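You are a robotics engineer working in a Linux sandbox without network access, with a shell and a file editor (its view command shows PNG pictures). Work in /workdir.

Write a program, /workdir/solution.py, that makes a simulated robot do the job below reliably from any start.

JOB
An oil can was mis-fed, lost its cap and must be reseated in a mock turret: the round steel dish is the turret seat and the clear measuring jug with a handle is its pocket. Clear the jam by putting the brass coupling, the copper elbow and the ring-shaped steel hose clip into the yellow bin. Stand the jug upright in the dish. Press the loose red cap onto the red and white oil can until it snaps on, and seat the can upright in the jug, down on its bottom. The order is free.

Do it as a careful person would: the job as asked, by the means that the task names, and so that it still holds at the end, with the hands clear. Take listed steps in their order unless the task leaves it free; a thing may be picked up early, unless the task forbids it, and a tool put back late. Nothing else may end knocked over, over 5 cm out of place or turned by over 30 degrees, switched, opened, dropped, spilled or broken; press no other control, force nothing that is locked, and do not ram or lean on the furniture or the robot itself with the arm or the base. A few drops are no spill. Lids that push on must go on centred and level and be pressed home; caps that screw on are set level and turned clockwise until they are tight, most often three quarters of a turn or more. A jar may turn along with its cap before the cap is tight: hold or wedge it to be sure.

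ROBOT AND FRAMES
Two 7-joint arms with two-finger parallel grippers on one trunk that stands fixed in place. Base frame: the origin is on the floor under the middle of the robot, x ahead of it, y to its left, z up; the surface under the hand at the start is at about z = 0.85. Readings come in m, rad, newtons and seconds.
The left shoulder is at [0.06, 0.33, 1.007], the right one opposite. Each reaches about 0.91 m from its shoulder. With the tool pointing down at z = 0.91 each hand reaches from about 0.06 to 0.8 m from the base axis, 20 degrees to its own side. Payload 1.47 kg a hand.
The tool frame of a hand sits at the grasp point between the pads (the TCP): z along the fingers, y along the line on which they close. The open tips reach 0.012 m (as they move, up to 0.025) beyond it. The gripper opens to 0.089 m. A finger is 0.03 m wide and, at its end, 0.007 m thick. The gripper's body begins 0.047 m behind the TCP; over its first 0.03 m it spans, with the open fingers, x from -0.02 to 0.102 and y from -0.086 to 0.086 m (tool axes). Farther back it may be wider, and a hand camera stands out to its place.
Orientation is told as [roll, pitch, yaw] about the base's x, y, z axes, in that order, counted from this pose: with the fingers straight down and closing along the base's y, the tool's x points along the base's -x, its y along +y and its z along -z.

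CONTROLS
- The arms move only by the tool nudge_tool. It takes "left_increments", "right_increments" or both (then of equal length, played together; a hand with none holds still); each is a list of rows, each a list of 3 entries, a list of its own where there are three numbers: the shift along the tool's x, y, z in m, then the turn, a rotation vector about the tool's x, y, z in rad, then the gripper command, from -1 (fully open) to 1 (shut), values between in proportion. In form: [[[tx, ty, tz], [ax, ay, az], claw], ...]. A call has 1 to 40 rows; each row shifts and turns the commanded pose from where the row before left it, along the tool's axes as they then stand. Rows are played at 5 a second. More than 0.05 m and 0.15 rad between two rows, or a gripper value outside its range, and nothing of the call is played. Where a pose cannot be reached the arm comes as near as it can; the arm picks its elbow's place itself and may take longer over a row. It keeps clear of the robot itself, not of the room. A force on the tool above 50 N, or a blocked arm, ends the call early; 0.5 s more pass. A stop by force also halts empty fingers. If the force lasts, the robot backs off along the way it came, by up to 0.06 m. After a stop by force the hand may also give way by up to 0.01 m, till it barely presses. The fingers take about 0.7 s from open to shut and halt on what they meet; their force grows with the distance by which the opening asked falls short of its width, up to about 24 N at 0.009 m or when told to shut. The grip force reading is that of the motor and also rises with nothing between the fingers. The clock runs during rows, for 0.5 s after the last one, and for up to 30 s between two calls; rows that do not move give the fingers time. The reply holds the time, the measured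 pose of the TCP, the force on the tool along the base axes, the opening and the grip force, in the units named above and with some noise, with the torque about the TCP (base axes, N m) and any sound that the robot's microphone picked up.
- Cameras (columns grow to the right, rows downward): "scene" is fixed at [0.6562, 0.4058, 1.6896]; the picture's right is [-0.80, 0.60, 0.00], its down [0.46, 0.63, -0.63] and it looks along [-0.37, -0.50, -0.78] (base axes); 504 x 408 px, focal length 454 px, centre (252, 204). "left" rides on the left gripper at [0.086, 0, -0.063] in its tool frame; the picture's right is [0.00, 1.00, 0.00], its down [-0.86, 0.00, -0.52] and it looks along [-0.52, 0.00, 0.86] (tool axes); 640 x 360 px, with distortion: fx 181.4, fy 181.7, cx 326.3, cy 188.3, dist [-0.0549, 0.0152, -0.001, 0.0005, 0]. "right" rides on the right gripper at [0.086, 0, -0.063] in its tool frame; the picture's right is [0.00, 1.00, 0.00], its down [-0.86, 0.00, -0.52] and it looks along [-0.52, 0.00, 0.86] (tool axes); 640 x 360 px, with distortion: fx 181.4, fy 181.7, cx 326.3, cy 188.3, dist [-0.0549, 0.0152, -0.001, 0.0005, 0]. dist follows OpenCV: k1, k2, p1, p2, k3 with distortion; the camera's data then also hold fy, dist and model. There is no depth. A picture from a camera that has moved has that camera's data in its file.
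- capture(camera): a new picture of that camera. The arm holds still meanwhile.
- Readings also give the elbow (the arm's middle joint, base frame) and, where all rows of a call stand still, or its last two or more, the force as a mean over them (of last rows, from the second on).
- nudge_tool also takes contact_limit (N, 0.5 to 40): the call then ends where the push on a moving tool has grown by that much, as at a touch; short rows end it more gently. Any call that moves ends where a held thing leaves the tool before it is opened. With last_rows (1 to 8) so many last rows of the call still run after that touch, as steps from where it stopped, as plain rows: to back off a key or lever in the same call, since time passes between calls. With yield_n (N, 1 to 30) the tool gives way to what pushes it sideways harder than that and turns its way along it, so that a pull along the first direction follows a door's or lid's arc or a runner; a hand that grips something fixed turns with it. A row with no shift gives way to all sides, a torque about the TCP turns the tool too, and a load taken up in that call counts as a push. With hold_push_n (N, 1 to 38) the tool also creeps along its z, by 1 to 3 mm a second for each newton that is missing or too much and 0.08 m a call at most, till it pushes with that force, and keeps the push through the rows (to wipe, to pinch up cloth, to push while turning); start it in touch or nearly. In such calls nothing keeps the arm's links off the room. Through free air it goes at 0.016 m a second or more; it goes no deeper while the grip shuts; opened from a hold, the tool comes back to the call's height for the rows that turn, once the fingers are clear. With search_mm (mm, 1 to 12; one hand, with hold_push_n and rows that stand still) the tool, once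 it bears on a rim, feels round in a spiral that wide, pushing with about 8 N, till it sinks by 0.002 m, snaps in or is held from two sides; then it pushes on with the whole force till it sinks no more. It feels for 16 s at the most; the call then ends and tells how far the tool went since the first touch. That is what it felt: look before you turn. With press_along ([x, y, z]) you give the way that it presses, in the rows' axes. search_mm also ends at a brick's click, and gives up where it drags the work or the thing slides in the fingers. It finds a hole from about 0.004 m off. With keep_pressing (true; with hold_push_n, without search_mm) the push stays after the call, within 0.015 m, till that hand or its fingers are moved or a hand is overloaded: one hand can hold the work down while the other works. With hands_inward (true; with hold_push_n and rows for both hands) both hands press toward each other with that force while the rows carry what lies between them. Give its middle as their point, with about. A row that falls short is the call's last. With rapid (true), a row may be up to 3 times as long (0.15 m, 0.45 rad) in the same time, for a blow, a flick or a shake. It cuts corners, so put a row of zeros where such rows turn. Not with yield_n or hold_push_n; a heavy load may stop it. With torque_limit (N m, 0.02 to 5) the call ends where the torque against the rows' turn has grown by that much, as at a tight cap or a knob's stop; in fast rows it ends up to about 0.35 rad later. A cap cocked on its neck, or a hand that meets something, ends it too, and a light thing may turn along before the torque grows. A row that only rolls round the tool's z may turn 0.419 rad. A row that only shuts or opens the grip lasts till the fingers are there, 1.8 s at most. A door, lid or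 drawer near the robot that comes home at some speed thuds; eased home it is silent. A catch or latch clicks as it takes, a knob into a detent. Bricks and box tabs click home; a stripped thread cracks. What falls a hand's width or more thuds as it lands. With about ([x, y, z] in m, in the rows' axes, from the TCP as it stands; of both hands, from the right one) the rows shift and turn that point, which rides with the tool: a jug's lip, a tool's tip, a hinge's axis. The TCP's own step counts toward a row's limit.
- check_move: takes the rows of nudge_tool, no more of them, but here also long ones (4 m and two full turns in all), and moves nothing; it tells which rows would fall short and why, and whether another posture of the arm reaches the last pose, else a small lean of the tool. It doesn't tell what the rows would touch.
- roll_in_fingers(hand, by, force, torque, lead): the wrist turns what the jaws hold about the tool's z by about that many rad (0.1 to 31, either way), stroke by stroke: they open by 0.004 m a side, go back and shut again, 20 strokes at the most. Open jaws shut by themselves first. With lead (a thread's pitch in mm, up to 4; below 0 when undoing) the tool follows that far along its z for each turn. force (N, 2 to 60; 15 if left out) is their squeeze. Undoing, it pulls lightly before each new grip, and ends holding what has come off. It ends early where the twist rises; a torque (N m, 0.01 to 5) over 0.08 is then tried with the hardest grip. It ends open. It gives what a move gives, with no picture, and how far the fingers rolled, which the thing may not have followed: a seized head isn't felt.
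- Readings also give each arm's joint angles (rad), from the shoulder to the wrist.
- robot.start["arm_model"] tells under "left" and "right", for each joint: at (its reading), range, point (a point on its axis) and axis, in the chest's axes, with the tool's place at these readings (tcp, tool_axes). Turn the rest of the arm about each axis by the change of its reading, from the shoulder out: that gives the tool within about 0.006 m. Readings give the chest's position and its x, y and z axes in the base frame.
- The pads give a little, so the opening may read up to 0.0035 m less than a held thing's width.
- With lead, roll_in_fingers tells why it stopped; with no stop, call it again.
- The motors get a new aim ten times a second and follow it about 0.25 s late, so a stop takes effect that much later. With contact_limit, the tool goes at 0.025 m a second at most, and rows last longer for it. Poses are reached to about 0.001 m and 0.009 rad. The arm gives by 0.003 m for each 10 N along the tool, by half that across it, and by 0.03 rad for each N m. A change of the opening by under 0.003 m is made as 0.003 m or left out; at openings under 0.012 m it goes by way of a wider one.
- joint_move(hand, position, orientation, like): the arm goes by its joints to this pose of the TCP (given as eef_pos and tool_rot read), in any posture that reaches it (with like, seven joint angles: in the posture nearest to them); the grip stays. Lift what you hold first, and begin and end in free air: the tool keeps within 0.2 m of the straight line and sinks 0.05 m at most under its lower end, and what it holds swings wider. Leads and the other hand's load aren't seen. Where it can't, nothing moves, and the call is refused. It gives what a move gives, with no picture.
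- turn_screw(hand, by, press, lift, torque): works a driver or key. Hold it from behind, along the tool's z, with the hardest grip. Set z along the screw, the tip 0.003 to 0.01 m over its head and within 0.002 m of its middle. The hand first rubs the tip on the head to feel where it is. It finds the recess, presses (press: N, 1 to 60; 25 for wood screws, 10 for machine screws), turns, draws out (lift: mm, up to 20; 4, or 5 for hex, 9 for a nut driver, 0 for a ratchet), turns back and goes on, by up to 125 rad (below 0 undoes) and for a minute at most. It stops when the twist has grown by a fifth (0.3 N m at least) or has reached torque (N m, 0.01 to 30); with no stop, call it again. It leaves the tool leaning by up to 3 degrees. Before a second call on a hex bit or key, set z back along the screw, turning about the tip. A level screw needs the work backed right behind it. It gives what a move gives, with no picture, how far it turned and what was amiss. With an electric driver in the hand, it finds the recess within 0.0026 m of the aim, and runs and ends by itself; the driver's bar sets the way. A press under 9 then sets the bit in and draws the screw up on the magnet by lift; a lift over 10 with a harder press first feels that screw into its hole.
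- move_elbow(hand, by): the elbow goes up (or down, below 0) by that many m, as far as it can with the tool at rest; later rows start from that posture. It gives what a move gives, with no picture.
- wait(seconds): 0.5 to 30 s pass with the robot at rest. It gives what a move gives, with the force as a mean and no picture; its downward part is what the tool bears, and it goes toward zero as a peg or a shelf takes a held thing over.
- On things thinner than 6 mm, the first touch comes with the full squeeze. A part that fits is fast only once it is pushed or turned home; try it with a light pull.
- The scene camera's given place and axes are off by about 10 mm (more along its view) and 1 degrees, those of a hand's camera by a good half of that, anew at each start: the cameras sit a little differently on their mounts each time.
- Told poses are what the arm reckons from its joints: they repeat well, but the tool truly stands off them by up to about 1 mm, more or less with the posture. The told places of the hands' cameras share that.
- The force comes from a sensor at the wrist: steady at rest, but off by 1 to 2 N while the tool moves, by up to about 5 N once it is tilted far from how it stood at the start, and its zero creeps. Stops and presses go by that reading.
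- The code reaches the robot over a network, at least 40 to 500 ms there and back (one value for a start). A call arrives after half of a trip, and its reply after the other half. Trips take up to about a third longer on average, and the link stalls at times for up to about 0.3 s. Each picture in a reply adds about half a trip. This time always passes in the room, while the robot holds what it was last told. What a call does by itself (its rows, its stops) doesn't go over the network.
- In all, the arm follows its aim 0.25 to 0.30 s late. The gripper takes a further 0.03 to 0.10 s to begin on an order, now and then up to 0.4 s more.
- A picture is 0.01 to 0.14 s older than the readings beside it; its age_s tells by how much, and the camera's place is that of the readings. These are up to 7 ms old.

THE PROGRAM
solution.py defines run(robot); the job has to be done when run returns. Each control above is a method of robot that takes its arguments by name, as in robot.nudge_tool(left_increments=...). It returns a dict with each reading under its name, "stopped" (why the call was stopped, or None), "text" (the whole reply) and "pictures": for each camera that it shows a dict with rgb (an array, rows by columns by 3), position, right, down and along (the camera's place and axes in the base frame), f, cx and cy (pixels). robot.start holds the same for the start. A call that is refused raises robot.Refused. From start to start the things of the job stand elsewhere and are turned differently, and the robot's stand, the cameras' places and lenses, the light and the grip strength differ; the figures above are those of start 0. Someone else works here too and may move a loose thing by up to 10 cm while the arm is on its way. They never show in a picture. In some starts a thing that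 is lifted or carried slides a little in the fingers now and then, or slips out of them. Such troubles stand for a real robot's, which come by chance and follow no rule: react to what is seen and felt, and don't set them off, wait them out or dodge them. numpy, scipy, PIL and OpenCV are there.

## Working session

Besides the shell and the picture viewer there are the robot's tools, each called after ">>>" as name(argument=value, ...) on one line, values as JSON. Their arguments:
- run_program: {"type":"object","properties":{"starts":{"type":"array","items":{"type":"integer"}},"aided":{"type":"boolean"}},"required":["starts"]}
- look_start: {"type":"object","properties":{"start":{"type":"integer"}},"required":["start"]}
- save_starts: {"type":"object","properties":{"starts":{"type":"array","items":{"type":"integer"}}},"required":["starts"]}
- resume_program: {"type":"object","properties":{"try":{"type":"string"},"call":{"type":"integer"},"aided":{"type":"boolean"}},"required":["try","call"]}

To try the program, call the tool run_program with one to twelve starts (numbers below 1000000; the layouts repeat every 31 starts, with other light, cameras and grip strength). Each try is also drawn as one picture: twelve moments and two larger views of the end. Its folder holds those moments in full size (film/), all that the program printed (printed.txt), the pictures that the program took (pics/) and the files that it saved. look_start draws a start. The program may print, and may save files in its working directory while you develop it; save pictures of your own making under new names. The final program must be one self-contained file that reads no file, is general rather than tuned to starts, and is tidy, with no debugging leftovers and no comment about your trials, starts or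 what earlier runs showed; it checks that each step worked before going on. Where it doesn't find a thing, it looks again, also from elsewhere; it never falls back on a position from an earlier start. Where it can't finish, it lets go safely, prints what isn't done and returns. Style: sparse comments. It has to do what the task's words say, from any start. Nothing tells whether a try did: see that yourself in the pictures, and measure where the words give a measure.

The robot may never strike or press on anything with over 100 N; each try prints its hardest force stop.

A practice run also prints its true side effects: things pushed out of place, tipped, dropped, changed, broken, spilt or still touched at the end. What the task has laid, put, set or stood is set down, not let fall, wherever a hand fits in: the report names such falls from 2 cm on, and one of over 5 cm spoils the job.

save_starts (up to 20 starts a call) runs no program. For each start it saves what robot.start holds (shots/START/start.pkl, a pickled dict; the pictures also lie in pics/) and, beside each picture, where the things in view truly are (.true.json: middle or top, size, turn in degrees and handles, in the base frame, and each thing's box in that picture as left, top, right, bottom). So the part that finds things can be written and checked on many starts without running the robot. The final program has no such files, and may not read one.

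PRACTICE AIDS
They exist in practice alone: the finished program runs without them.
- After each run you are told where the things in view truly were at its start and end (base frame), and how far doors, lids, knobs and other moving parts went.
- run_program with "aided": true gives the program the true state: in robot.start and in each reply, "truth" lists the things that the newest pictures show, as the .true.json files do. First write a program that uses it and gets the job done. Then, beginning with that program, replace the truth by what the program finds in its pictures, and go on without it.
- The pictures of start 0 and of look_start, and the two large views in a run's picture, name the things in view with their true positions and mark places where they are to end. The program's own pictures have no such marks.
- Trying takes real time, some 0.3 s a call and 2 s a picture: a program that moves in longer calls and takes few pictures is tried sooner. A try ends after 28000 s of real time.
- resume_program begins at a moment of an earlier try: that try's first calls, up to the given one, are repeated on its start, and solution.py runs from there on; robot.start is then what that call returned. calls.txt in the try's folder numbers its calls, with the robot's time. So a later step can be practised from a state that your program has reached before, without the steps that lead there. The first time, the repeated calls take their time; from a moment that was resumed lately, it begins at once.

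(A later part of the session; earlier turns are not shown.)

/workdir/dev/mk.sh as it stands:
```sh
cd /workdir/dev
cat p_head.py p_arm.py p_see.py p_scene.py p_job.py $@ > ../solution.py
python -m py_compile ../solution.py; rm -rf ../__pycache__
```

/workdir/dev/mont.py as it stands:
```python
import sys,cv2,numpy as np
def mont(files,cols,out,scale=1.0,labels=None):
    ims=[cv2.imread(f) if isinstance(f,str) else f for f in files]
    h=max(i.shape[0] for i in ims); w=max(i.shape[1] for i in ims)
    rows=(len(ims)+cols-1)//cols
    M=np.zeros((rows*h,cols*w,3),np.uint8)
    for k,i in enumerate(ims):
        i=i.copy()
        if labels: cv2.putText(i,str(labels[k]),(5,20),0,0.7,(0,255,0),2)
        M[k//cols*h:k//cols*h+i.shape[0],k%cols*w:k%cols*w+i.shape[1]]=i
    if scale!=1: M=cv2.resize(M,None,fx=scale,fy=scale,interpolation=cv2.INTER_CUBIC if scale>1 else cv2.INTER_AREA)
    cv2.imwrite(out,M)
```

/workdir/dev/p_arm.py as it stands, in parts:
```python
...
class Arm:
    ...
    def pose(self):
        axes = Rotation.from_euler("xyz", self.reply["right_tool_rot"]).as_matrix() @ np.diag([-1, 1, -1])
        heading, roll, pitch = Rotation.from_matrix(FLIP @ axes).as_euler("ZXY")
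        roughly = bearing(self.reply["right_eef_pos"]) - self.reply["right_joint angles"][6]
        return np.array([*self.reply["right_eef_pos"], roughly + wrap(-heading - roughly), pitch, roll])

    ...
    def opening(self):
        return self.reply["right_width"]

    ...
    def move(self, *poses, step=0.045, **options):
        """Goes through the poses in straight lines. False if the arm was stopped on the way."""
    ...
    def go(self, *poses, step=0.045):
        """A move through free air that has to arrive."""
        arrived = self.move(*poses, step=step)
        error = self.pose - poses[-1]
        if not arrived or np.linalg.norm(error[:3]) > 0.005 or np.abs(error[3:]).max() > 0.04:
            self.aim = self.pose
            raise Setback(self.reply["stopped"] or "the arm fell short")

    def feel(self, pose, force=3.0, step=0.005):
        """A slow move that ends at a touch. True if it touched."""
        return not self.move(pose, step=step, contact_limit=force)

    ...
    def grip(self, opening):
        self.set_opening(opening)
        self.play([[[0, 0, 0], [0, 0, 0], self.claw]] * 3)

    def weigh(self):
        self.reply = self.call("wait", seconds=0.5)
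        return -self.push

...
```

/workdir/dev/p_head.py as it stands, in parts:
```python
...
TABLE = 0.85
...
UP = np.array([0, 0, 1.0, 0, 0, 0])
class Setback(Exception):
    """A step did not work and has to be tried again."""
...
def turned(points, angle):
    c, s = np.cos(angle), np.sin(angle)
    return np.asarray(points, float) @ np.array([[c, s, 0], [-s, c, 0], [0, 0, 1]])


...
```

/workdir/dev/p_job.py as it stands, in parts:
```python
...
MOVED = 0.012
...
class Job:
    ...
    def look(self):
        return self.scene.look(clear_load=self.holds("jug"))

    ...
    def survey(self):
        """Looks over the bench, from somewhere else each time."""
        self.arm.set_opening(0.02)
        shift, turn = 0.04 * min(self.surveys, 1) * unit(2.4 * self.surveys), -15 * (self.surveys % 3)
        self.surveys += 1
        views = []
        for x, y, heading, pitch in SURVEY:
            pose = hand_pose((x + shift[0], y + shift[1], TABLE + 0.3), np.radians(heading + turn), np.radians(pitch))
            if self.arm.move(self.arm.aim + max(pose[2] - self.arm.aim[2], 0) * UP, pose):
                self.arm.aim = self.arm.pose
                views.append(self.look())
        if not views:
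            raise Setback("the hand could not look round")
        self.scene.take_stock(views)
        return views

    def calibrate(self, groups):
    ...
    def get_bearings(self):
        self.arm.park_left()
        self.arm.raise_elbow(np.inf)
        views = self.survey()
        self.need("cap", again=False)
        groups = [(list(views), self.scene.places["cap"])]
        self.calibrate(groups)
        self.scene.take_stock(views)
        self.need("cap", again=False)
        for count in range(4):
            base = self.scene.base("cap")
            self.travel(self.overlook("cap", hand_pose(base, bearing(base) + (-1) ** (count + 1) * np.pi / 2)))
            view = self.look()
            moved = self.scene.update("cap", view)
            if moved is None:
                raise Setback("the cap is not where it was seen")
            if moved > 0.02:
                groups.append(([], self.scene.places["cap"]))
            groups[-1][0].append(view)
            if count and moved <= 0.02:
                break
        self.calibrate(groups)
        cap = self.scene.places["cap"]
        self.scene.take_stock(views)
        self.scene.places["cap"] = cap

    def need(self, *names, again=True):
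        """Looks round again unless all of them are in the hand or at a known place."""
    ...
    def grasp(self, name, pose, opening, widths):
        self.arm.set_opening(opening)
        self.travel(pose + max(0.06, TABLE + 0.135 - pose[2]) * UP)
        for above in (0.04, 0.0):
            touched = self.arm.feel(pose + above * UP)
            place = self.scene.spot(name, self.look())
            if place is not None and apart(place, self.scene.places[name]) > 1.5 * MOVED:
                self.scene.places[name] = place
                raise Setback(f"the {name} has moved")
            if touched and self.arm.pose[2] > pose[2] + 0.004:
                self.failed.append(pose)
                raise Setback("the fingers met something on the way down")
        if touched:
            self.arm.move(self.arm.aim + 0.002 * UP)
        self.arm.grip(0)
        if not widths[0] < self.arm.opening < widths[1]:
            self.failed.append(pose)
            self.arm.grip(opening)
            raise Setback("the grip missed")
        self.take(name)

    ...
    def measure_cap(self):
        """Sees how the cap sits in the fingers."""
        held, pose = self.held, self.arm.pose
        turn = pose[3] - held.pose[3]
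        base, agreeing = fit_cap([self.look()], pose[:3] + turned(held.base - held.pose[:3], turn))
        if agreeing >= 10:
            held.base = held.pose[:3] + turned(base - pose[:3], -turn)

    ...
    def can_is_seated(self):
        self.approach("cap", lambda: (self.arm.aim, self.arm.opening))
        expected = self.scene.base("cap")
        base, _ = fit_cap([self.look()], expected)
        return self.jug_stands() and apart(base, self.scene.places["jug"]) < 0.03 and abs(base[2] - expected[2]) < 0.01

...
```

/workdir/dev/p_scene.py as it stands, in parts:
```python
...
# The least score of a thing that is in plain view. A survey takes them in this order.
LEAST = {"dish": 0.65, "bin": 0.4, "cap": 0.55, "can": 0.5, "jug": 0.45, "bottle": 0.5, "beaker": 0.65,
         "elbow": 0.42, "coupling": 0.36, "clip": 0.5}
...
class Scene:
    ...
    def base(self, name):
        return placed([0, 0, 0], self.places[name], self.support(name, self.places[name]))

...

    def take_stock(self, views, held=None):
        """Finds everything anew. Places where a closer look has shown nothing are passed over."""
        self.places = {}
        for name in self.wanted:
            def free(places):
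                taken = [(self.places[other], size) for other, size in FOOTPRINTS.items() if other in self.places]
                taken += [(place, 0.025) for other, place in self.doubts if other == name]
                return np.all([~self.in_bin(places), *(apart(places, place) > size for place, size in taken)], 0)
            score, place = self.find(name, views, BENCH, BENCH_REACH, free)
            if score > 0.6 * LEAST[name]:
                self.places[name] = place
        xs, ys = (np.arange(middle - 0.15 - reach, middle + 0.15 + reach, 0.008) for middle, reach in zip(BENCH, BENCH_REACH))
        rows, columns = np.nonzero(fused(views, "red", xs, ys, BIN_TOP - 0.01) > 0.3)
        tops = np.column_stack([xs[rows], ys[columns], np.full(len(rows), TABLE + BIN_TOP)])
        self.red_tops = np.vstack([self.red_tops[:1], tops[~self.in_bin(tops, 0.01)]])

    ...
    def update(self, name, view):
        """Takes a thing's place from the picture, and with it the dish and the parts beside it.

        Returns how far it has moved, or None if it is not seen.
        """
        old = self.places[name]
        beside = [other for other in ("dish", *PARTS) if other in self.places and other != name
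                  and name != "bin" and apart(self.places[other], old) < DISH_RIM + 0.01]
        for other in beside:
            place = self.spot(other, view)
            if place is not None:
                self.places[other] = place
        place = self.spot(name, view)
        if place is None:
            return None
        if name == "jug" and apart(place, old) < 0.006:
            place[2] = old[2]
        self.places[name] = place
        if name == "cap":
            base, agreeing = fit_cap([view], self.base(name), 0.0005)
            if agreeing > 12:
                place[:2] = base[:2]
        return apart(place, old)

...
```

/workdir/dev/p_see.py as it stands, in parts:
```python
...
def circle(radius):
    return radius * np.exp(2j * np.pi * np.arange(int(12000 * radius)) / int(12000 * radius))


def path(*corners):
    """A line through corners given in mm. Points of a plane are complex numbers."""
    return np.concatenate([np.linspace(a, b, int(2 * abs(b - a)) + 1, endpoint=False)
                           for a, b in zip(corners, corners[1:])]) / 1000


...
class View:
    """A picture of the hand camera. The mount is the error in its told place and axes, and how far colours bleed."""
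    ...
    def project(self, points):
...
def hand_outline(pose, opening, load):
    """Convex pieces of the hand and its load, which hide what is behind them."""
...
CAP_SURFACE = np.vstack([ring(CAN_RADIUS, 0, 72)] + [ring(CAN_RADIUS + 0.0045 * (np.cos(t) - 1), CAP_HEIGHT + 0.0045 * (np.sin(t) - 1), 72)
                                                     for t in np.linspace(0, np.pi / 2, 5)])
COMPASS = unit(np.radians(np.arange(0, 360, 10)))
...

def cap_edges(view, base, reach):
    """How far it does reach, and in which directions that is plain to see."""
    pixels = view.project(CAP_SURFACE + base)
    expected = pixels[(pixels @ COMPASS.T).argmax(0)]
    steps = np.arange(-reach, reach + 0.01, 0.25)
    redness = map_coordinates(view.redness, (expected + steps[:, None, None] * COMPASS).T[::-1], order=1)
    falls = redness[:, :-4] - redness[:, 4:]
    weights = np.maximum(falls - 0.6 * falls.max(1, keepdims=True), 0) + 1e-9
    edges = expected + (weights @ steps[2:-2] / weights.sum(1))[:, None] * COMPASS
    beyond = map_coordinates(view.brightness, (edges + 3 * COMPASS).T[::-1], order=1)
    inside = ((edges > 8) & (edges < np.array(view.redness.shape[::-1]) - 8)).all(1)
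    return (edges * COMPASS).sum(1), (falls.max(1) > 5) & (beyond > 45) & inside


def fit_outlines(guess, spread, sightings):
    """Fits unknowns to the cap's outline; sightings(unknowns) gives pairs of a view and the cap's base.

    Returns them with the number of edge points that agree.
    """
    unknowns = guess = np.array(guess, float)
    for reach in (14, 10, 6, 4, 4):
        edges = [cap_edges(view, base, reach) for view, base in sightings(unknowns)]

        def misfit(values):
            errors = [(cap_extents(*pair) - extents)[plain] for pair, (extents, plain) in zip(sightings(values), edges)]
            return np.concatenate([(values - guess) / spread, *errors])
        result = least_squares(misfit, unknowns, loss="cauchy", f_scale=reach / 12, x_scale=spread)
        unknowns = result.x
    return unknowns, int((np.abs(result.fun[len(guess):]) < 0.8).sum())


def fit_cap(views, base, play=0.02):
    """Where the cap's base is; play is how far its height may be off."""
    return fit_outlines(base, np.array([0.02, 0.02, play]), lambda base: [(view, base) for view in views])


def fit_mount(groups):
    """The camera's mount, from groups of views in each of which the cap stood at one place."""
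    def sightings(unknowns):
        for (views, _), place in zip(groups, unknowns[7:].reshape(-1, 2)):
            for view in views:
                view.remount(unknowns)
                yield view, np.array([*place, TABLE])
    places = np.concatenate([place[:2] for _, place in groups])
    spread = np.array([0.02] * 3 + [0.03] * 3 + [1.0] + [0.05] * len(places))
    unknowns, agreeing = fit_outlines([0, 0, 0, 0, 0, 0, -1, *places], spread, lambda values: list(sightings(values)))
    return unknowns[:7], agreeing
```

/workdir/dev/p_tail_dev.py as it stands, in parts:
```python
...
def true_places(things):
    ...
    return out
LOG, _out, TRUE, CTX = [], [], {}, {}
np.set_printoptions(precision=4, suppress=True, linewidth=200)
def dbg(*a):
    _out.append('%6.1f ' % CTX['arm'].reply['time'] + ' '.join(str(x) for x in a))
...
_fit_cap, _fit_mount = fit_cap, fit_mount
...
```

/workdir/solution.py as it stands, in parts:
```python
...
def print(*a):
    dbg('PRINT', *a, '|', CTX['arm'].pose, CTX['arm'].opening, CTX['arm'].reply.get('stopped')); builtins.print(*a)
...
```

>>> run_program(starts=[19], aided=true)

```text
start 19: the program ran to its end; ended at 310 s after 121 calls; force stops 0; side effects: none; picture: runs/009_start19/film.png
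truly, at the start (base frame, m): fluxed brass coupling middle [0.314, -0.252, 0.878], turned -144.0 degrees; parts bin middle [0.42, -0.505, 0.912], turned 90.0 degrees; copper elbow middle [0.349, -0.299, 0.876], turned -144.0 degrees; hose clip middle [0.499, -0.326, 0.856], turned -8.0 degrees; measuring jug middle [0.312, 0.092, 0.922], turned -97.0 degrees; steel parts dish middle [0.332, -0.276, 0.871], turned -144.0 degrees; penetrating oil can middle [0.632, -0.2, 0.931], turned 60.0 degrees; washing-up liquid middle [0.67, -0.01, 0.962], turned -90.0 degrees; lid middle [0.36, -0.05, 0.873], turned 0.0 degrees; copper pipe offcut middle [0.402, -0.48, 0.862], turned 3.0 degrees; copper pipe offcut middle [0.39, -0.512, 0.862], turned 0.0 degrees; copper pipe offcut middle [0.402, -0.532, 0.862], turned -3.0 degrees; funnel middle [0.69, 0.19, 0.912], turned 30.0 degrees
truly, at the end (base frame, m): fluxed brass coupling middle [0.469, -0.467, 0.873], turned -85.0 degrees; parts bin middle [0.42, -0.505, 0.912], turned 90.0 degrees; copper elbow middle [0.446, -0.526, 0.873], turned 82.0 degrees; hose clip middle [0.471, -0.486, 0.86], turned 20.0 degrees; measuring jug middle [0.332, -0.291, 0.936], turned -97.0 degrees; steel parts dish middle [0.332, -0.276, 0.871], turned -144.0 degrees; penetrating oil can middle [0.335, -0.281, 0.949], turned 59.0 degrees; lid middle [0.335, -0.281, 1.021], turned 0.0 degrees; copper pipe offcut middle [0.39, -0.504, 0.862], turned 1.0 degrees; copper pipe offcut middle [0.402, -0.532, 0.862], turned -3.0 degrees; kitchen scale tare button middle [0.384, 0.375, 0.869], slid to -0.0 (shut 0.0, open 0.002); kitchen scale middle [0.47, 0.43, 0.859], turned -90.0 degrees
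truly, parts that move: kitchen scale tare button slides from 0 (shut) to 2 (open) mm: -0 at the start, -0 to -0 on the way, -0 at the end
Done.
```

```bash
cd /workdir; cat runs/009_start19/dbg.txt | cut -c1-150
```

```text
   0.0 STEP get_bearings
  41.1   find dish n7 pic 6 0.56 [ 0.3297 -0.282   0.    ] err -2.3 -6.0 0
  41.1   find bin n7 pic 6 0.44 [ 0.4264 -0.5065  0.    ] err 6.4 -1.5 0
  41.1   find cap n7 pic 6 0.63 [ 0.3568 -0.0542  0.    ] err -3.2 -4.2 0
  41.1   find can n7 pic 6 0.58 [ 0.6345 -0.1926  0.    ] err 2.5 7.4 0
  41.1   find jug n7 pic 6 0.54 [0.3101 0.1017 4.6077] err -3.7 -4.5 1
  41.1   find bottle n7 pic 6 0.54 [ 0.6675 -0.0143  0.    ] err -2.5 -4.3 0
  41.1   find beaker n7 pic 6 0.62 [ 0.7504 -0.2059  0.    ] err 2.4 9.1 0
  41.1   find elbow n7 pic 6 0.32 [ 0.3265 -0.2983  5.3756] err -6.4 -1.8 2
  41.1   find coupling n7 pic 6 0.28 [ 0.3111 -0.2573  0.7156] err -2.9 -5.3 -175
  41.1   find clip n7 pic 6 0.35 [0.5546 0.3621 5.4105] err 54.9 683.6 48
  41.1   fit_mount [7] 143
  41.1 mount [ 0.0033  0.0003 -0.0017 -0.0096  0.0073  0.0075 -0.9611]
  41.1   find dish n7 pic 6 1.09 [ 0.3324 -0.2753  0.    ] err 0.4 0.7 0
  41.1   find bin n7 pic 6 0.70 [ 0.4218 -0.5037  0.    ] err 1.8 1.3 0
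  41.1   find cap n7 pic 6 0.69 [ 0.359  -0.0479  0.    ] err -1.0 2.1 0
  41.1   find can n7 pic 6 0.88 [ 0.6327 -0.1984  0.    ] err 0.7 1.6 0
  41.1   find jug n7 pic 6 0.84 [0.3123 0.1082 4.6077] err -1.4 2.0 1
  41.1   find bottle n7 pic 6 0.56 [ 0.6672 -0.0173  0.    ] err -2.8 -7.3 0
  41.1   find beaker n7 pic 6 0.88 [ 0.7495 -0.2121  0.    ] err 1.5 2.9 0
  41.1   find elbow n7 pic 6 0.50 [ 0.3327 -0.2964  5.3756] err -0.2 0.0 2
  41.1   find coupling n7 pic 6 0.42 [ 0.3142 -0.2523  0.7505] err 0.2 -0.3 -173
  41.1   find clip n7 pic 6 0.49 [ 0.5008 -0.32    4.7124] err 1.1 1.5 8
  60.5   find cap n1 pic 7 0.90 [ 0.359  -0.0503  0.    ] err -1.0 -0.3 0
  60.5   fit_cap 0.0005 [ 0.3596 -0.0485  0.8468] [ 0.6339  1.7611 -3.186 ] 36 true [ 0.36 -0.05  0.  ]
  67.8   find cap n1 pic 8 0.94 [ 0.3616 -0.0532  0.    ] err 1.6 -3.2 0
  67.8   fit_cap 0.0005 [ 0.3601 -0.0492  0.848 ] [-1.4937  3.9492 -1.9759] 36 true [ 0.36 -0.05  0.  ]
  67.8   fit_mount [9] 207
  67.8 mount [ 0.0025  0.0003 -0.0027 -0.0109  0.0107  0.0097 -1.0461]
  67.8   find dish n7 pic 8 0.99 [ 0.3325 -0.2746  0.    ] err 0.5 1.4 0
  67.8   find bin n7 pic 8 0.64 [ 0.4207 -0.5045  0.0175] err 0.7 0.5 0
  67.8   find cap n7 pic 8 0.69 [ 0.3591 -0.0471  0.    ] err -0.9 2.9 0
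  67.8   find can n7 pic 8 0.77 [ 0.6328 -0.1985  0.    ] err 0.8 1.5 0
  67.8   find jug n7 pic 8 0.81 [0.3121 0.1085 4.6077] err -1.7 2.4 1
  67.8   find bottle n7 pic 8 0.55 [ 0.6672 -0.0174  0.    ] err -2.8 -7.4 0
  67.8   find beaker n7 pic 8 0.90 [ 0.7497 -0.2126  0.    ] err 1.7 2.4 0
  67.8   find elbow n7 pic 8 0.51 [ 0.333  -0.2959  5.3756] err 0.1 0.5 2
  67.8   find coupling n7 pic 8 0.43 [ 0.3139 -0.2517  0.6458] err -0.1 0.3 -179
  67.8   find clip n7 pic 8 0.44 [ 0.5014 -0.3191  4.7124] err 1.7 2.3 8
  67.8 STEP clear clip
  67.8   choose [ 0.5014 -0.3191  0.8749  2.0944  0.      0.    ]
  80.1   find clip n1 pic 9 0.57 [ 0.5006 -0.3211  0.6981] err 1.0 0.3 137
  80.1   choose [ 0.5006 -0.3211  0.8749  1.2217  0.      0.    ]
  88.1   find clip n1 pic 10 0.49 [ 0.5001 -0.3216  4.7124] err 0.4 -0.1 8
  91.8   find clip n1 pic 11 0.39 [ 0.4995 -0.3207  4.7124] err -0.1 0.8 8
  94.5 take clip 0.0412
  94.5   choose [ 0.4703 -0.4839  0.8858  1.5882  0.2269  0.    ]
  98.6   find bin n1 pic 12 0.66 [ 0.4195 -0.5057  0.    ] err -0.5 -0.7 0
  98.6   choose [ 0.4695 -0.4859  0.8858  1.5708  0.2269  0.    ]
 101.2   touch [ 0.471  -0.4855  0.882 ] [-0.9, 0.7, 1.6]
 108.3 set_down True [ 0.0015  0.0004 -0.0038  0.0053  0.0031  0.0019]
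 113.8   find bin n1 pic 13 0.70 [ 0.4192 -0.5053  0.    ] err -0.8 -0.3 0
 113.8 STEP clear elbow
 113.8   choose [ 0.3462 -0.2932  0.8915  2.234   0.      0.    ]
 118.2   find dish n1 pic 14 0.99 [ 0.3332 -0.2756  0.    ] err 1.2 0.4 0
 118.2   find coupling n1 pic 14 0.68 [ 0.3146 -0.2513  0.6283] err 0.6 0.7 -180
 118.2   find elbow n1 pic 14 0.70 [ 0.3329 -0.2978  5.3582] err 0.0 -1.3 0
 118.2   choose [ 0.3569 -0.2797  0.8935  0.6458  0.      0.    ]
 126.7   find elbow n1 pic 15 0.45 [ 0.3269 -0.3019  5.428 ] err -6.0 -5.5 4
 130.5   find elbow n1 pic 16 0.39 [ 0.323  -0.3056  5.3931] err -9.9 -9.2 3
 133.3 take elbow 0.0244
 133.3   choose [ 0.4592 -0.5378  0.8869 -1.5708  0.2269  0.    ]
 143.9   find bin n1 pic 17 0.52 [ 0.4201 -0.5061 -0.0175] err 0.1 -1.1 0
 143.9   choose [ 0.4596 -0.5393  0.8869 -1.5882  0.2269  0.    ]
 146.3   touch [ 0.4594 -0.5403  0.9086] [0.0, -0.2, -0.5]
 152.2 set_down True [-0.0002 -0.001   0.0217 -0.0042  0.0001 -0.0039]
 157.4   find bin n1 pic 18 0.49 [ 0.4205 -0.5055 -0.0175] err 0.5 -0.5 0
 157.4 STEP clear coupling
 157.4   choose [ 0.3146 -0.2513  0.8932  0.6283  0.      0.    ]
 163.8   find dish n1 pic 19 0.95 [ 0.3328 -0.2761  0.    ] err 0.8 -0.1 0
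 163.8   find coupling n1 pic 19 0.73 [ 0.3151 -0.2519  0.6283] err 1.1 0.1 -180
 163.8   choose [ 0.3151 -0.2519  0.8932  0.6283  0.      0.    ]
 170.0   find coupling n1 pic 20 0.56 [ 0.3139 -0.252   0.6283] err -0.1 -0.0 -180
 173.9   find coupling n1 pic 21 0.24 [ 0.2648 -0.2714  1.8326] err -49.2 -19.4 -111
 176.7 take coupling 0.0308
 176.7   choose [ 0.4611 -0.4737  0.8866  1.5533  0.2269  0.    ]
 181.3   find bin n1 pic 22 0.64 [ 0.4216 -0.505   0.0175] err 1.6 -0.0 0
 181.3   choose [ 0.461  -0.4718  0.8866  1.5882  0.2269  0.    ]
 183.7   touch [ 0.4609 -0.4716  0.8976] [-0.8, -0.7, 0.7]
 190.3 set_down True [-0.0001  0.0002  0.011   0.0058  0.0001 -0.0068]
 195.5   find bin n1 pic 23 0.65 [ 0.4203 -0.5049  0.    ] err 0.3 0.1 0
 195.5 STEP stand_jug
 195.5   choose [0.3693 0.1025 0.987  1.4661 0.     0.069 ]
 202.6   find jug n1 pic 24 0.87 [0.314  0.1087 1.7453] err 0.3 2.5 -163
 202.6   choose [0.3712 0.1027 0.987  1.4661 0.     0.069 ]
 209.7   find jug n1 pic 25 0.43 [0.3097 0.1074 4.5379] err -4.1 1.2 -3
 213.7   find jug n1 pic 26 0.33 [0.3084 0.1078 3.4208] err -5.3 1.6 -67
 217.3 take jug 0.006
 220.3 weight 1.80
 220.3   choose [ 0.3912 -0.2826  1.0011  1.4606  0.      0.077 ]
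 225.1   find dish n1 pic 27 0.99 [ 0.3326 -0.2759  0.    ] err 0.6 0.1 0
 225.1   choose [ 0.391  -0.2825  1.0011  1.4606  0.      0.077 ]
 227.2   touch [ 0.3918 -0.2823  1.0012] [0.2, 0.0, -0.3]
 230.4 set_down True [ 0.0008  0.0002  0.0001 -0.0003 -0.004   0.004 ]
 236.4   find dish n1 pic 28 1.14 [ 0.3339 -0.2762  0.    ] err 1.9 -0.2 0
 236.4   find jug n1 pic 28 0.86 [ 0.3349 -0.277   4.3284] err 1.1 -0.2 -14
 236.4 STEP cap_can
 236.4   choose [ 0.3601 -0.0492  0.8741  1.5708  0.      0.    ]
 242.5   find cap n1 pic 29 0.94 [ 0.3601 -0.0538  0.    ] err 0.1 -3.8 0
 242.5   fit_cap 0.0005 [ 0.3599 -0.0492  0.8493] [-0.1449  4.6634 -0.7319] 36 true [ 0.36 -0.05  0.  ]
 242.5   choose [ 0.3599 -0.0492  0.8741  1.5708  0.      0.    ]
 249.4   find cap n1 pic 30 0.71 [ 0.359  -0.0588  0.    ] err -1.0 -8.8 0
 253.2   find cap n1 pic 31 0.50 [ 0.3675 -0.0298  0.    ] err 7.5 20.2 0
 256.1 take cap 0.066
 256.1   choose [ 0.6326 -0.1988  1.0052  1.5646  0.005   0.    ]
 261.8   find can n1 pic 32 1.09 [ 0.6322 -0.1983  0.    ] err 0.2 1.7 0
 261.8   choose [ 0.632  -0.1985  1.0052  1.5646  0.005   0.    ]
 261.8   fit_cap 0.02 [ 0.6309 -0.2547  1.0689] [-0.9082  2.1304  4.4903] 14 true [ 0.631 -0.258  0.   ]
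 261.8   choose [ 0.6329 -0.2007  1.0007  1.5646  0.005   0.    ]
 268.4   touch [ 0.6328 -0.2006  1.0064] [-0.7, 0.3, 1.3]
 271.4 set_down True [-0.0001  0.0001  0.0057 -0.001   0.004  -0.002 ]
 275.9   heard snap [ 0.633  -0.2003  1.0049] [-3.2, 0.9, 13.8]
 281.8 weight 2.60
 283.7 take cap 0.066
 283.7 STEP seat_can
 283.7   choose [ 0.3351 -0.28    1.0231  1.5635  0.012  -0.007 ]
 289.0   find dish n1 pic 34 0.88 [ 0.3341 -0.2757  0.    ] err 2.1 0.3 0
 289.0   find jug n1 pic 34 0.77 [ 0.3352 -0.2765  4.5379] err 1.4 0.3 -3
 289.0   choose [ 0.3354 -0.2795  1.0231  1.5635  0.012  -0.007 ]
 292.7   touch [ 0.3355 -0.2805  1.0235] [-0.2, -0.5, -2.4]
 300.5 set_down True [ 0.0001 -0.001   0.0004 -0.001  -0.003  -0.    ]
 306.3   find dish n1 pic 35 0.78 [ 0.3339 -0.2757  0.    ] err 1.9 0.3 0
 306.3   find cap n1 pic 35 0.94 [ 0.3358 -0.2805  0.    ] err 0.8 0.5 0
 306.3   fit_cap 0.0005 [ 0.3356 -0.2802  0.998 ] [-0.1927  0.2522  0.038 ] 36 true [ 0.335 -0.281  0.   ]
 306.3   fit_cap 0.02 [ 0.3356 -0.2803  0.9982] [-0.0005 -0.0242  0.2017] 36 true [ 0.335 -0.281  0.   ]
 306.3 STEP stand_clear
 309.4 PRINT Done. | [ 0.3334 -0.3353  1.1701  1.5635  0.009  -0.009 ] 0.076 None
```

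```bash
cd /workdir/dev; cat > data.py <<'E'
import pickle,glob,sys,time,os
sys.path.insert(0,'/workdir/dev')
from mont import mont
for _f in ('p_head','p_arm','p_see','p_scene','p_job'): exec(open(f'/workdir/dev/{_f}.py').read())
_a=open('/workdir/dev/p_tail_dev.py').read(); exec(_a[:_a.index('LOG, _out')])
np.set_printoptions(precision=4,suppress=True,linewidth=200)
FILES=sorted(glob.glob('/workdir/runs/00[678]_start*/log.pkl'))
FILES=[f for f in FILES if f.split('/')[-2] not in ('006_start1','007_start20')]
def load(f):
    if not f.endswith('.pkl'): f=f'/workdir/runs/{f}/log.pkl'
    return [l for l in pickle.load(open(f,'rb')) if l['cam']=='right']
def nm(f): return f.split('/')[-2]
def truth_of(L):
    p={}
    for l in L: p.update(true_places(l['truth']))
    return p
CAL=pickle.load(open('/workdir/dev/cals.pkl','rb'))
def pose_of(l):
    a=Arm.__new__(Arm); a.reply=l['r']; return a.pose
def view_of(l,mount=None,load=None):
    return View(l['pic'],np.r_[l['mount'] if mount is None else mount,-1.1][:7],hand_outline(pose_of(l),l['r']['right_width'],l.get('load',[]) if load is None else load))
E
cat > t10.py <<'E'
from data import *
ims=[]
def draw(v,base,k=4):
    px=v.project(CAP_SURFACE+base); ex=px[(px@COMPASS.T).argmax(0)]
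    e,ok=cap_edges(v,base,6); q=ex+(e-(ex*COMPASS).sum(1))[:,None]*COMPASS
    x0,y0=(px.mean(0)-[80,80]).astype(int)
    im=cv2.resize((255*(v.picture['rgb'][y0:y0+160,x0:x0+160,::-1]/255)**0.6).astype(np.uint8),None,fx=k,fy=k,interpolation=cv2.INTER_CUBIC)
    f=lambda p:((p-[x0,y0]+0.5)*k).astype(np.int32)
    cv2.polylines(im,[cv2.convexHull(f(px))],True,(255,255,0),1)
    for p,o in zip(f(q),ok): cv2.circle(im,tuple(map(int,p)),3,(0,255,0) if o else (255,0,0),-1)
    ims.append(im)
L=load('009_start19'); v=view_of(L[33]); draw(v,np.array([0.6318,-0.2568,1.0644])); draw(v,np.array([0.6309,-0.2547,1.0689]))
for f in FILES[:16:4]:
    L=load(f); k=[i for i,l in enumerate(L) if l['tag']=='cap'][0]; T=truth_of(L[:6])
    P0,P=pose_of(L[k+1]),pose_of(L[k+2]); draw(view_of(L[k+2],CAL[nm(f)]),P[:3]+turned(np.r_[T['cap'][:2],TABLE]-P0[:3],P[3]-P0[3]))
mont(ims,3,'m1.png')
E
python t10.py
```

```text
(no output)
```

View /workdir/dev/m1.png

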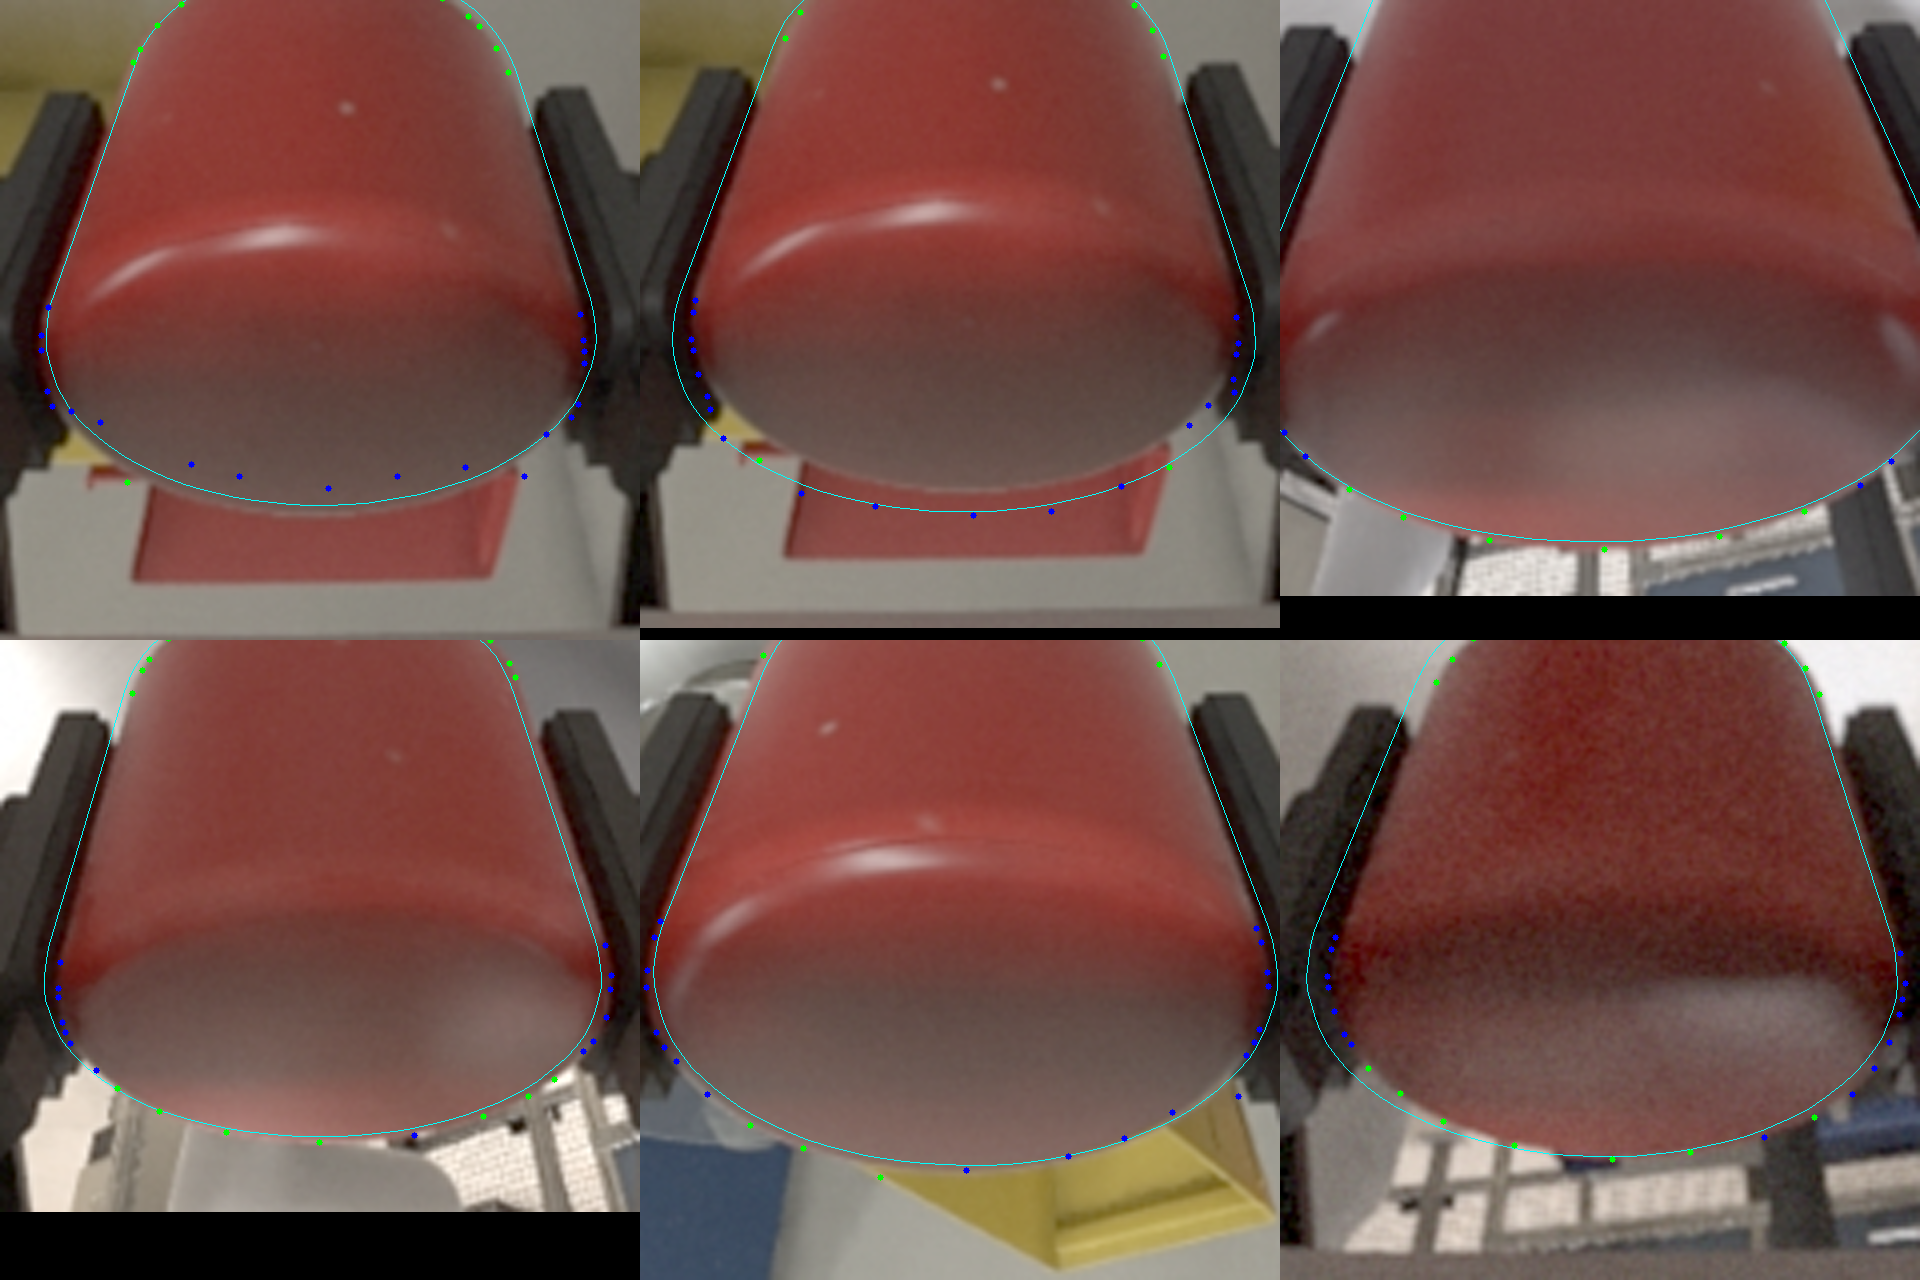

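```bash
cd /workdir; tail -32 runs/009_start19/calls.txt | cut -c1-170 | head -18
cd dev; cat > x_tol.py <<'E'
def run(robot):
    arm = Arm(robot); arm.claw = 1.0
    top = arm.pose
    top[:2] = 0.632, -0.200
    for d in ((0.003,0),(0,0.003),):
        pass
    d = OFFSET
    arm.go(top + np.array([*d,0,0,0,0]))
    rest = arm.weigh()
    goal = arm.aim.copy(); goal[2] = 0.995
    print(arm.feel(goal, 3), arm.pose, arm.reply['right_force'])
    for _ in range(8):
        arm.move(arm.aim - 0.003 * UP, step=0.0016)
        print(np.round(arm.pose[:3],4), arm.reply['right_force'], arm.reply['right_moment'], arm.heard)
        if 'snap' in arm.heard or arm.push > 25: break
    arm.move(arm.pose); arm.grip(0.085); arm.move(arm.aim + 0.06*UP); robot.capture(camera='right')
E
(cat p_head.py p_arm.py x_tol.py; echo "OFFSET=(0.004,0)") > ../solution.py
```

```text
90 243.0 s capture
91 245.4 s nudge_tool
92 249.4 s nudge_tool
93 250.0 s capture
94 253.2 s nudge_tool
95 253.7 s capture
96 256.1 s nudge_tool
97 261.8 s nudge_tool
98 262.3 s capture
99 263.1 s capture
100 265.5 s nudge_tool
101 267.0 s wait
102 268.4 s nudge_tool
103 271.4 s nudge_tool
104 272.9 s nudge_tool
105 274.5 s nudge_tool
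106 275.9 s nudge_tool
107 277.3 s nudge_tool
```

>>> resume_program(try="009_start19", call=100, aided=true)

```text
start 19: the program ran to its end; ended at 283 s after 11 calls; force stops 0; side effects: none; picture: runs/010_start19/film.png
truly, at the start (base frame, m): fluxed brass coupling middle [0.314, -0.252, 0.878], turned -144.0 degrees; parts bin middle [0.42, -0.505, 0.912], turned 90.0 degrees; copper elbow middle [0.349, -0.299, 0.876], turned -144.0 degrees; hose clip middle [0.499, -0.326, 0.856], turned -8.0 degrees; measuring jug middle [0.312, 0.092, 0.922], turned -97.0 degrees; steel parts dish middle [0.332, -0.276, 0.871], turned -144.0 degrees; penetrating oil can middle [0.632, -0.2, 0.931], turned 60.0 degrees; washing-up liquid middle [0.67, -0.01, 0.962], turned -90.0 degrees; lid middle [0.36, -0.05, 0.873], turned 0.0 degrees; copper pipe offcut middle [0.402, -0.48, 0.862], turned 3.0 degrees; copper pipe offcut middle [0.39, -0.512, 0.862], turned 0.0 degrees; copper pipe offcut middle [0.402, -0.532, 0.862], turned -3.0 degrees; funnel middle [0.69, 0.19, 0.912], turned 30.0 degrees
truly, at the end (base frame, m): fluxed brass coupling middle [0.469, -0.467, 0.873], turned -85.0 degrees; parts bin middle [0.42, -0.505, 0.912], turned 90.0 degrees; copper elbow middle [0.446, -0.526, 0.873], turned 82.0 degrees; hose clip middle [0.471, -0.486, 0.86], turned 20.0 degrees; measuring jug middle [0.332, -0.291, 0.936], turned -97.0 degrees; steel parts dish middle [0.332, -0.276, 0.871], turned -144.0 degrees; penetrating oil can middle [0.635, -0.2, 0.931], turned 59.0 degrees; lid middle [0.635, -0.2, 1.003], turned 0.0 degrees; lab beaker middle [0.748, -0.215, 0.897], turned 0.0 degrees; washing-up liquid middle [0.67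, -0.01, 0.962], turned -90.0 degrees; kitchen scale tare button middle [0.384, 0.375, 0.869], slid to -0.0 (shut 0.0, open 0.002); kitchen scale middle [0.47, 0.43, 0.859], turned -90.0 degrees; funnel middle [0.69, 0.19, 0.912], turned 30.0 degrees
truly, parts that move: kitchen scale tare button slides from 0 (shut) to 2 (open) mm: -0 at the start, -0 to -0 on the way, -0 at the end
True [ 0.6359     -0.1997      1.0081      1.56357465  0.00900002 -0.00199992] [-0.4, -0.2, 0.1]
[ 0.6352 -0.1992  1.0066] [-1.7, -0.3, 2.1] [0.1, 0.06, 0.01] 
[ 0.6361 -0.1999  1.0066] [-2.7, 0.1, 6.8] [0.07, 0.16, 0.0] 
[ 0.636  -0.1995  1.0062] [-3.7, 0.1, 10.1] [0.03, 0.11, 0.01] 
[ 0.6359 -0.1991  1.0051] [-5.5, -0.2, 13.2] [0.0, 0.27, 0.0] snap
```

```bash
cd /workdir/dev; (cat p_head.py p_arm.py x_tol.py; echo "OFFSET=(0,0.008)") > ../solution.py
```

```text
(no output)
```

>>> resume_program(try="009_start19", call=100, aided=true)

```text
start 19: the program ran to its end; ended at 288 s after 15 calls; force stops 0; side effects: none; picture: runs/011_start19/film.png
truly, at the start (base frame, m): fluxed brass coupling middle [0.314, -0.252, 0.878], turned -144.0 degrees; parts bin middle [0.42, -0.505, 0.912], turned 90.0 degrees; copper elbow middle [0.349, -0.299, 0.876], turned -144.0 degrees; hose clip middle [0.499, -0.326, 0.856], turned -8.0 degrees; measuring jug middle [0.312, 0.092, 0.922], turned -97.0 degrees; steel parts dish middle [0.332, -0.276, 0.871], turned -144.0 degrees; penetrating oil can middle [0.632, -0.2, 0.931], turned 60.0 degrees; washing-up liquid middle [0.67, -0.01, 0.962], turned -90.0 degrees; lid middle [0.36, -0.05, 0.873], turned 0.0 degrees; copper pipe offcut middle [0.402, -0.48, 0.862], turned 3.0 degrees; copper pipe offcut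 middle [0.39, -0.512, 0.862], turned 0.0 degrees; copper pipe offcut middle [0.402, -0.532, 0.862], turned -3.0 degrees; funnel middle [0.69, 0.19, 0.912], turned 30.0 degrees
truly, at the end (base frame, m): parts bin middle [0.42, -0.505, 0.912], turned 90.0 degrees; measuring jug middle [0.332, -0.291, 0.936], turned -97.0 degrees; steel parts dish middle [0.332, -0.276, 0.871], turned -144.0 degrees; penetrating oil can middle [0.632, -0.197, 0.931], turned 59.0 degrees; lid middle [0.633, -0.198, 1.004], turned 0.0 degrees; lab beaker middle [0.748, -0.215, 0.897], turned 0.0 degrees; washing-up liquid middle [0.67, -0.01, 0.962], turned -90.0 degrees; kitchen scale tare button middle [0.384, 0.375, 0.869], slid to -0.0 (shut 0.0, open 0.002); funnel middle [0.69, 0.19, 0.912], turned 30.0 degrees; kitchen scale middle [0.47, 0.43, 0.859], turned -90.0 degrees
truly, parts that move: kitchen scale tare button slides from 0 (shut) to 2 (open) mm: -0 at the start, -0 to -0 on the way, -0 at the end
True [ 0.6322     -0.1928      1.0114      1.56259265  0.009       0.        ] [-0.7, -1.5, 0.4]
[ 0.6325 -0.1926  1.0101] [-0.8, -1.9, 3.0] [-0.12, -0.01, 0.0] 
[ 0.6324 -0.193   1.0068] [0.0, -1.9, 1.9] [-0.01, 0.0, 0.01] 
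[ 0.6321 -0.193   1.0063] [-0.7, -1.9, 5.5] [-0.01, 0.02, 0.02] 
[ 0.6323 -0.1925  1.0062] [-2.0, -2.0, 9.7] [-0.02, 0.05, 0.03] 
[ 0.6323 -0.1925  1.0061] [-2.0, -2.5, 12.1] [0.01, 0.09, 0.03] 
[ 0.6326 -0.1925  1.0059] [-3.2, -2.9, 15.8] [0.01, 0.1, 0.01] 
[ 0.6332 -0.1924  1.0049] [-4.1, -3.1, 18.5] [0.03, 0.12, 0.0] 
[ 0.6332 -0.1924  0.9994] [-3.2, -3.1, 15.7] [0.0, 0.06, -0.01]
```

```bash
cd /workdir/dev; python - <<'E'
s=open('p_see.py').read()
s=s.replace("def cap_edges(view, base, reach):","def cap_edges(view, base, reach, in_hand):")
s=s.replace('''    beyond = map_coordinates(view.brightness, (edges + 3 * COMPASS).T[::-1], order=1)
''','''    # In the hand its top is seen too flatly to look red. Elsewhere, dark fingers may hide a part.
    plain = COMPASS[:, 1] < 0.3 if in_hand else map_coordinates(view.brightness, (edges + 3 * COMPASS).T[::-1], order=1) > 45
''')
s=s.replace("(falls.max(1) > 5) & (beyond > 45) & inside","(falls.max(1) > 5) & plain & inside")
s=s.replace("def fit_outlines(guess, spread, sightings):","def fit_outlines(guess, spread, sightings, in_hand=False):")
s=s.replace("cap_edges(view, base, reach) for view","cap_edges(view, base, reach, in_hand) for view")
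i=s.index("def fit_cap("); j=s.index("def fit_mount(")
s=s[:i]+'''def fit_cap(view, base, free=3, in_hand=False):
    """Where the cap's base is. Only so many of x, y and z are free."""
    def whole(values):
        return np.concatenate([values, base[free:]])
    values, agreeing = fit_outlines(base[:free], np.full(free, 0.01), lambda values: [(view, whole(values))], in_hand)
    return whole(values), agreeing


'''+s[j:]
open('p_see.py','w').write(s)
s=open('p_scene.py').read(); s=s.replace("fit_cap([view], self.base(name), 0.0005)","fit_cap(view, self.base(name), 2)"); open('p_scene.py','w').write(s)
s=open('p_job.py').read(); s=s.replace("fit_cap([self.look()], expected)","fit_cap(self.look(), expected)")
s=s.replace("fit_cap([self.look()], pose[:3] + turned(held.base - held.pose[:3], turn))","fit_cap(self.look(), pose[:3] + turned(held.base - held.pose[:3], turn), in_hand=True)"); open('p_job.py','w').write(s)
s=open('p_tail_dev.py').read(); s=s.replace('''def fit_cap(views, base, play=0.02):
    r = _fit_cap(views, base, play); dbg('  fit_cap', play,''','''def fit_cap(view, base, *a, **k):
    r = _fit_cap(view, base, *a, **k); dbg('  fit_cap', a, k,'''); open('p_tail_dev.py','w').write(s)
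E
cat > t8.py <<'E'
from data import *
np.set_printoptions(precision=1,suppress=True,linewidth=200)
E=[]
for f in FILES:
    L=load(f); T=truth_of(L[:6]); k=[i for i,l in enumerate(L) if l['tag']=='cap'][0]; out=[]
    P0=pose_of(L[k+1])
    for l in L[k+2:k+4]:
        v=view_of(l,CAL[nm(f)]); P=pose_of(l)
        g=P[:3]+turned(np.r_[T['cap'][:2],TABLE]-P0[:3],P[3]-P0[3])
        for d in ([0,0,0],[0.003,0,0.007]):
            b2,n2=fit_cap(v,g+d,in_hand=True); e=turned(b2-g,-P[3])*1000; out.append('%s %d'%(e,n2)); E.append(e)
    print(nm(f)[9:].ljust(3),*out)
print(np.mean(E,0),np.std(E,0))
E
python t8.py
```

```text
0   [-2.1 -0.2 -0.4] 21 [-2.1 -0.2 -0.4] 21 [-1.6 -0.5 -0.1] 21 [-1.6 -0.5 -0.1] 21
14  [ 0.1 -0.7 -4.5] 15 [ 0.1 -0.7 -4.5] 15 [-0.2 -1.1 -4. ] 12 [-0.2 -1.1 -4. ] 12
2   [-1.4  1.1  0.7] 19 [-1.3  1.   0.7] 19 [-0.8  0.6  0.3] 18 [-0.8  0.6  0.4] 18
1   [-0.5 -0.1 -0.9] 17 [-0.5 -0.1 -0.8] 17 [ 0.2  0.2 -2.3] 18 [ 0.2  0.2 -2.3] 18
10  [ 0.8 -1.3  0.4] 20 [ 0.8 -1.3  0.4] 20 [ 1.2 -1.1 -0.5] 21 [ 1.2 -1.1 -0.5] 21
12  [-0.7  1.8 -0.2] 15 [-0.7  1.8 -0.2] 15 [-0.9  1.  -0.9] 15 [-0.9  1.  -0.9] 15
3   [-0.6  2.  -0.8] 21 [-0.6  2.  -0.8] 21 [-1.   1.8 -0.4] 20 [-1.   1.8 -0.4] 20
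4   [-0.1  1.1  0. ] 21 [-0.1  1.1  0. ] 21 [-0.2  1.3  0.1] 21 [-0.2  1.3  0.1] 21
6   [0.6 0.9 0.4] 19 [0.6 0.9 0.4] 19 [ 0.   1.1 -0.1] 20 [ 0.   1.1 -0.1] 20
8   [-0.9  0.9 -0.2] 16 [-0.9  0.9 -0.1] 16 [-1.1  0.8 -2.8] 16 [-1.1  0.8 -2.8] 16
20  [ 0.8  0.9 -0.3] 21 [ 0.8  0.9 -0.3] 21 [ 0.5  0.8 -0.2] 20 [ 0.5  0.8 -0.2] 20
38  [-0.5  1.7  0.1] 19 [-0.4  1.6  0.1] 19 [-1.   1.   0.7] 18 [-0.9  1.   0.7] 18
39  [-1.4 -2.  -0.2] 18 [-1.3 -2.  -0.2] 18 [-1.2 -2.  -1.1] 18 [-1.2 -2.  -1. ] 18
40  [ 1.1  1.4 -0.5] 19 [ 1.1  1.4 -0.5] 19 [ 0.9  1.3 -1.3] 20 [ 0.9  1.4 -1.3] 20
42  [ 0.   0.8 -0.6] 17 [ 0.   0.8 -0.6] 17 [-0.4  1.1  0.1] 20 [-0.4  1.1  0.1] 20
44  [-2.2  0.6 -1.3] 20 [-2.2  0.6 -1.3] 20 [-1.7  0.5 -0.9] 19 [-1.7  0.5 -0.9] 19
46  [-2.8 -1.  -0.8] 21 [-2.8 -1.  -0.8] 21 [-2.2 -1.1 -1. ] 20 [-2.2 -1.1 -1. ] 20
47  [-0.   1.7 -0. ] 19 [-0.   1.7 -0. ] 19 [ 0.   1.5 -0.1] 19 [ 0.   1.5 -0.1] 19
48  [-1.8  2.9 -0.7] 18 [-1.8  2.9 -0.7] 18 [-1.8  3.1  0. ] 17 [-1.8  3.1  0. ] 17
49  [-1.1  1.3 -0.1] 19 [-1.1  1.3 -0.1] 19 [-1.2  1.2 -1.3] 19 [-1.1  1.2 -1.2] 19
[-0.6  0.6 -0.6] [1.  1.2 1.1]
```

```bash
cd /workdir/dev; ls ../runs/009_start19 ; ls ../runs/009_start19/film ../runs/009_start19/pics | head -30; python - <<'E'
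s=open('p_job.py').read()
s=s.replace('''        self.scene.take_stock(views)
        return views
''','''        return views
''')
s=s.replace('''        views = self.survey()
        self.need("cap", again=False)
''','''        views = self.survey()
        self.scene.take_stock(views, ["cap"])
        self.need("cap", again=False)
''')
s=s.replace('''            self.survey()
            self.need(*names''','''            self.scene.take_stock(self.survey())
            self.need(*names''')
s=s.replace("> 1.5 * MOVED:","> 2 * MOVED:")
s=s.replace('''                self.scene.places[name] = place
                raise Setback(f"the {name} has moved")''','''                self.scene.places[name] = place
                self.failed.append(pose)
                raise Setback(f"the {name} has moved")''')
open('p_job.py','w').write(s)
s=open('p_scene.py').read()
s=s.replace("def take_stock(self, views, held=None):","def take_stock(self, views, names=None):").replace("for name in self.wanted:","for name in names or self.wanted:")
s=s.replace('"bottle": 0.5, "beaker": 0.65','"bottle": 0.5, "beaker": 0.7')
open('p_scene.py','w').write(s)
E
sh mk.sh p_tail_dev.py
```

```text
calls.txt
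dbg.txt
film
film.png
log.pkl
pics
printed.txt
solution.py
../runs/009_start19/film:
00_0s.png
01_23s.png
02_41s.png
03_68s.png
04_94s.png
05_114s.png
06_142s.png
07_174s.png
08_205s.png
09_230s.png
10_271s.png
11_310s.png

../runs/009_start19/pics:
000_left.json
000_left.png
000_right.json
000_right.png
000_scene.json
000_scene.png
006_right.json
006_right.png
008_right.json
008_right.png
011_right.json
011_right.png
014_right.json
014_right.png
016_right.json
```

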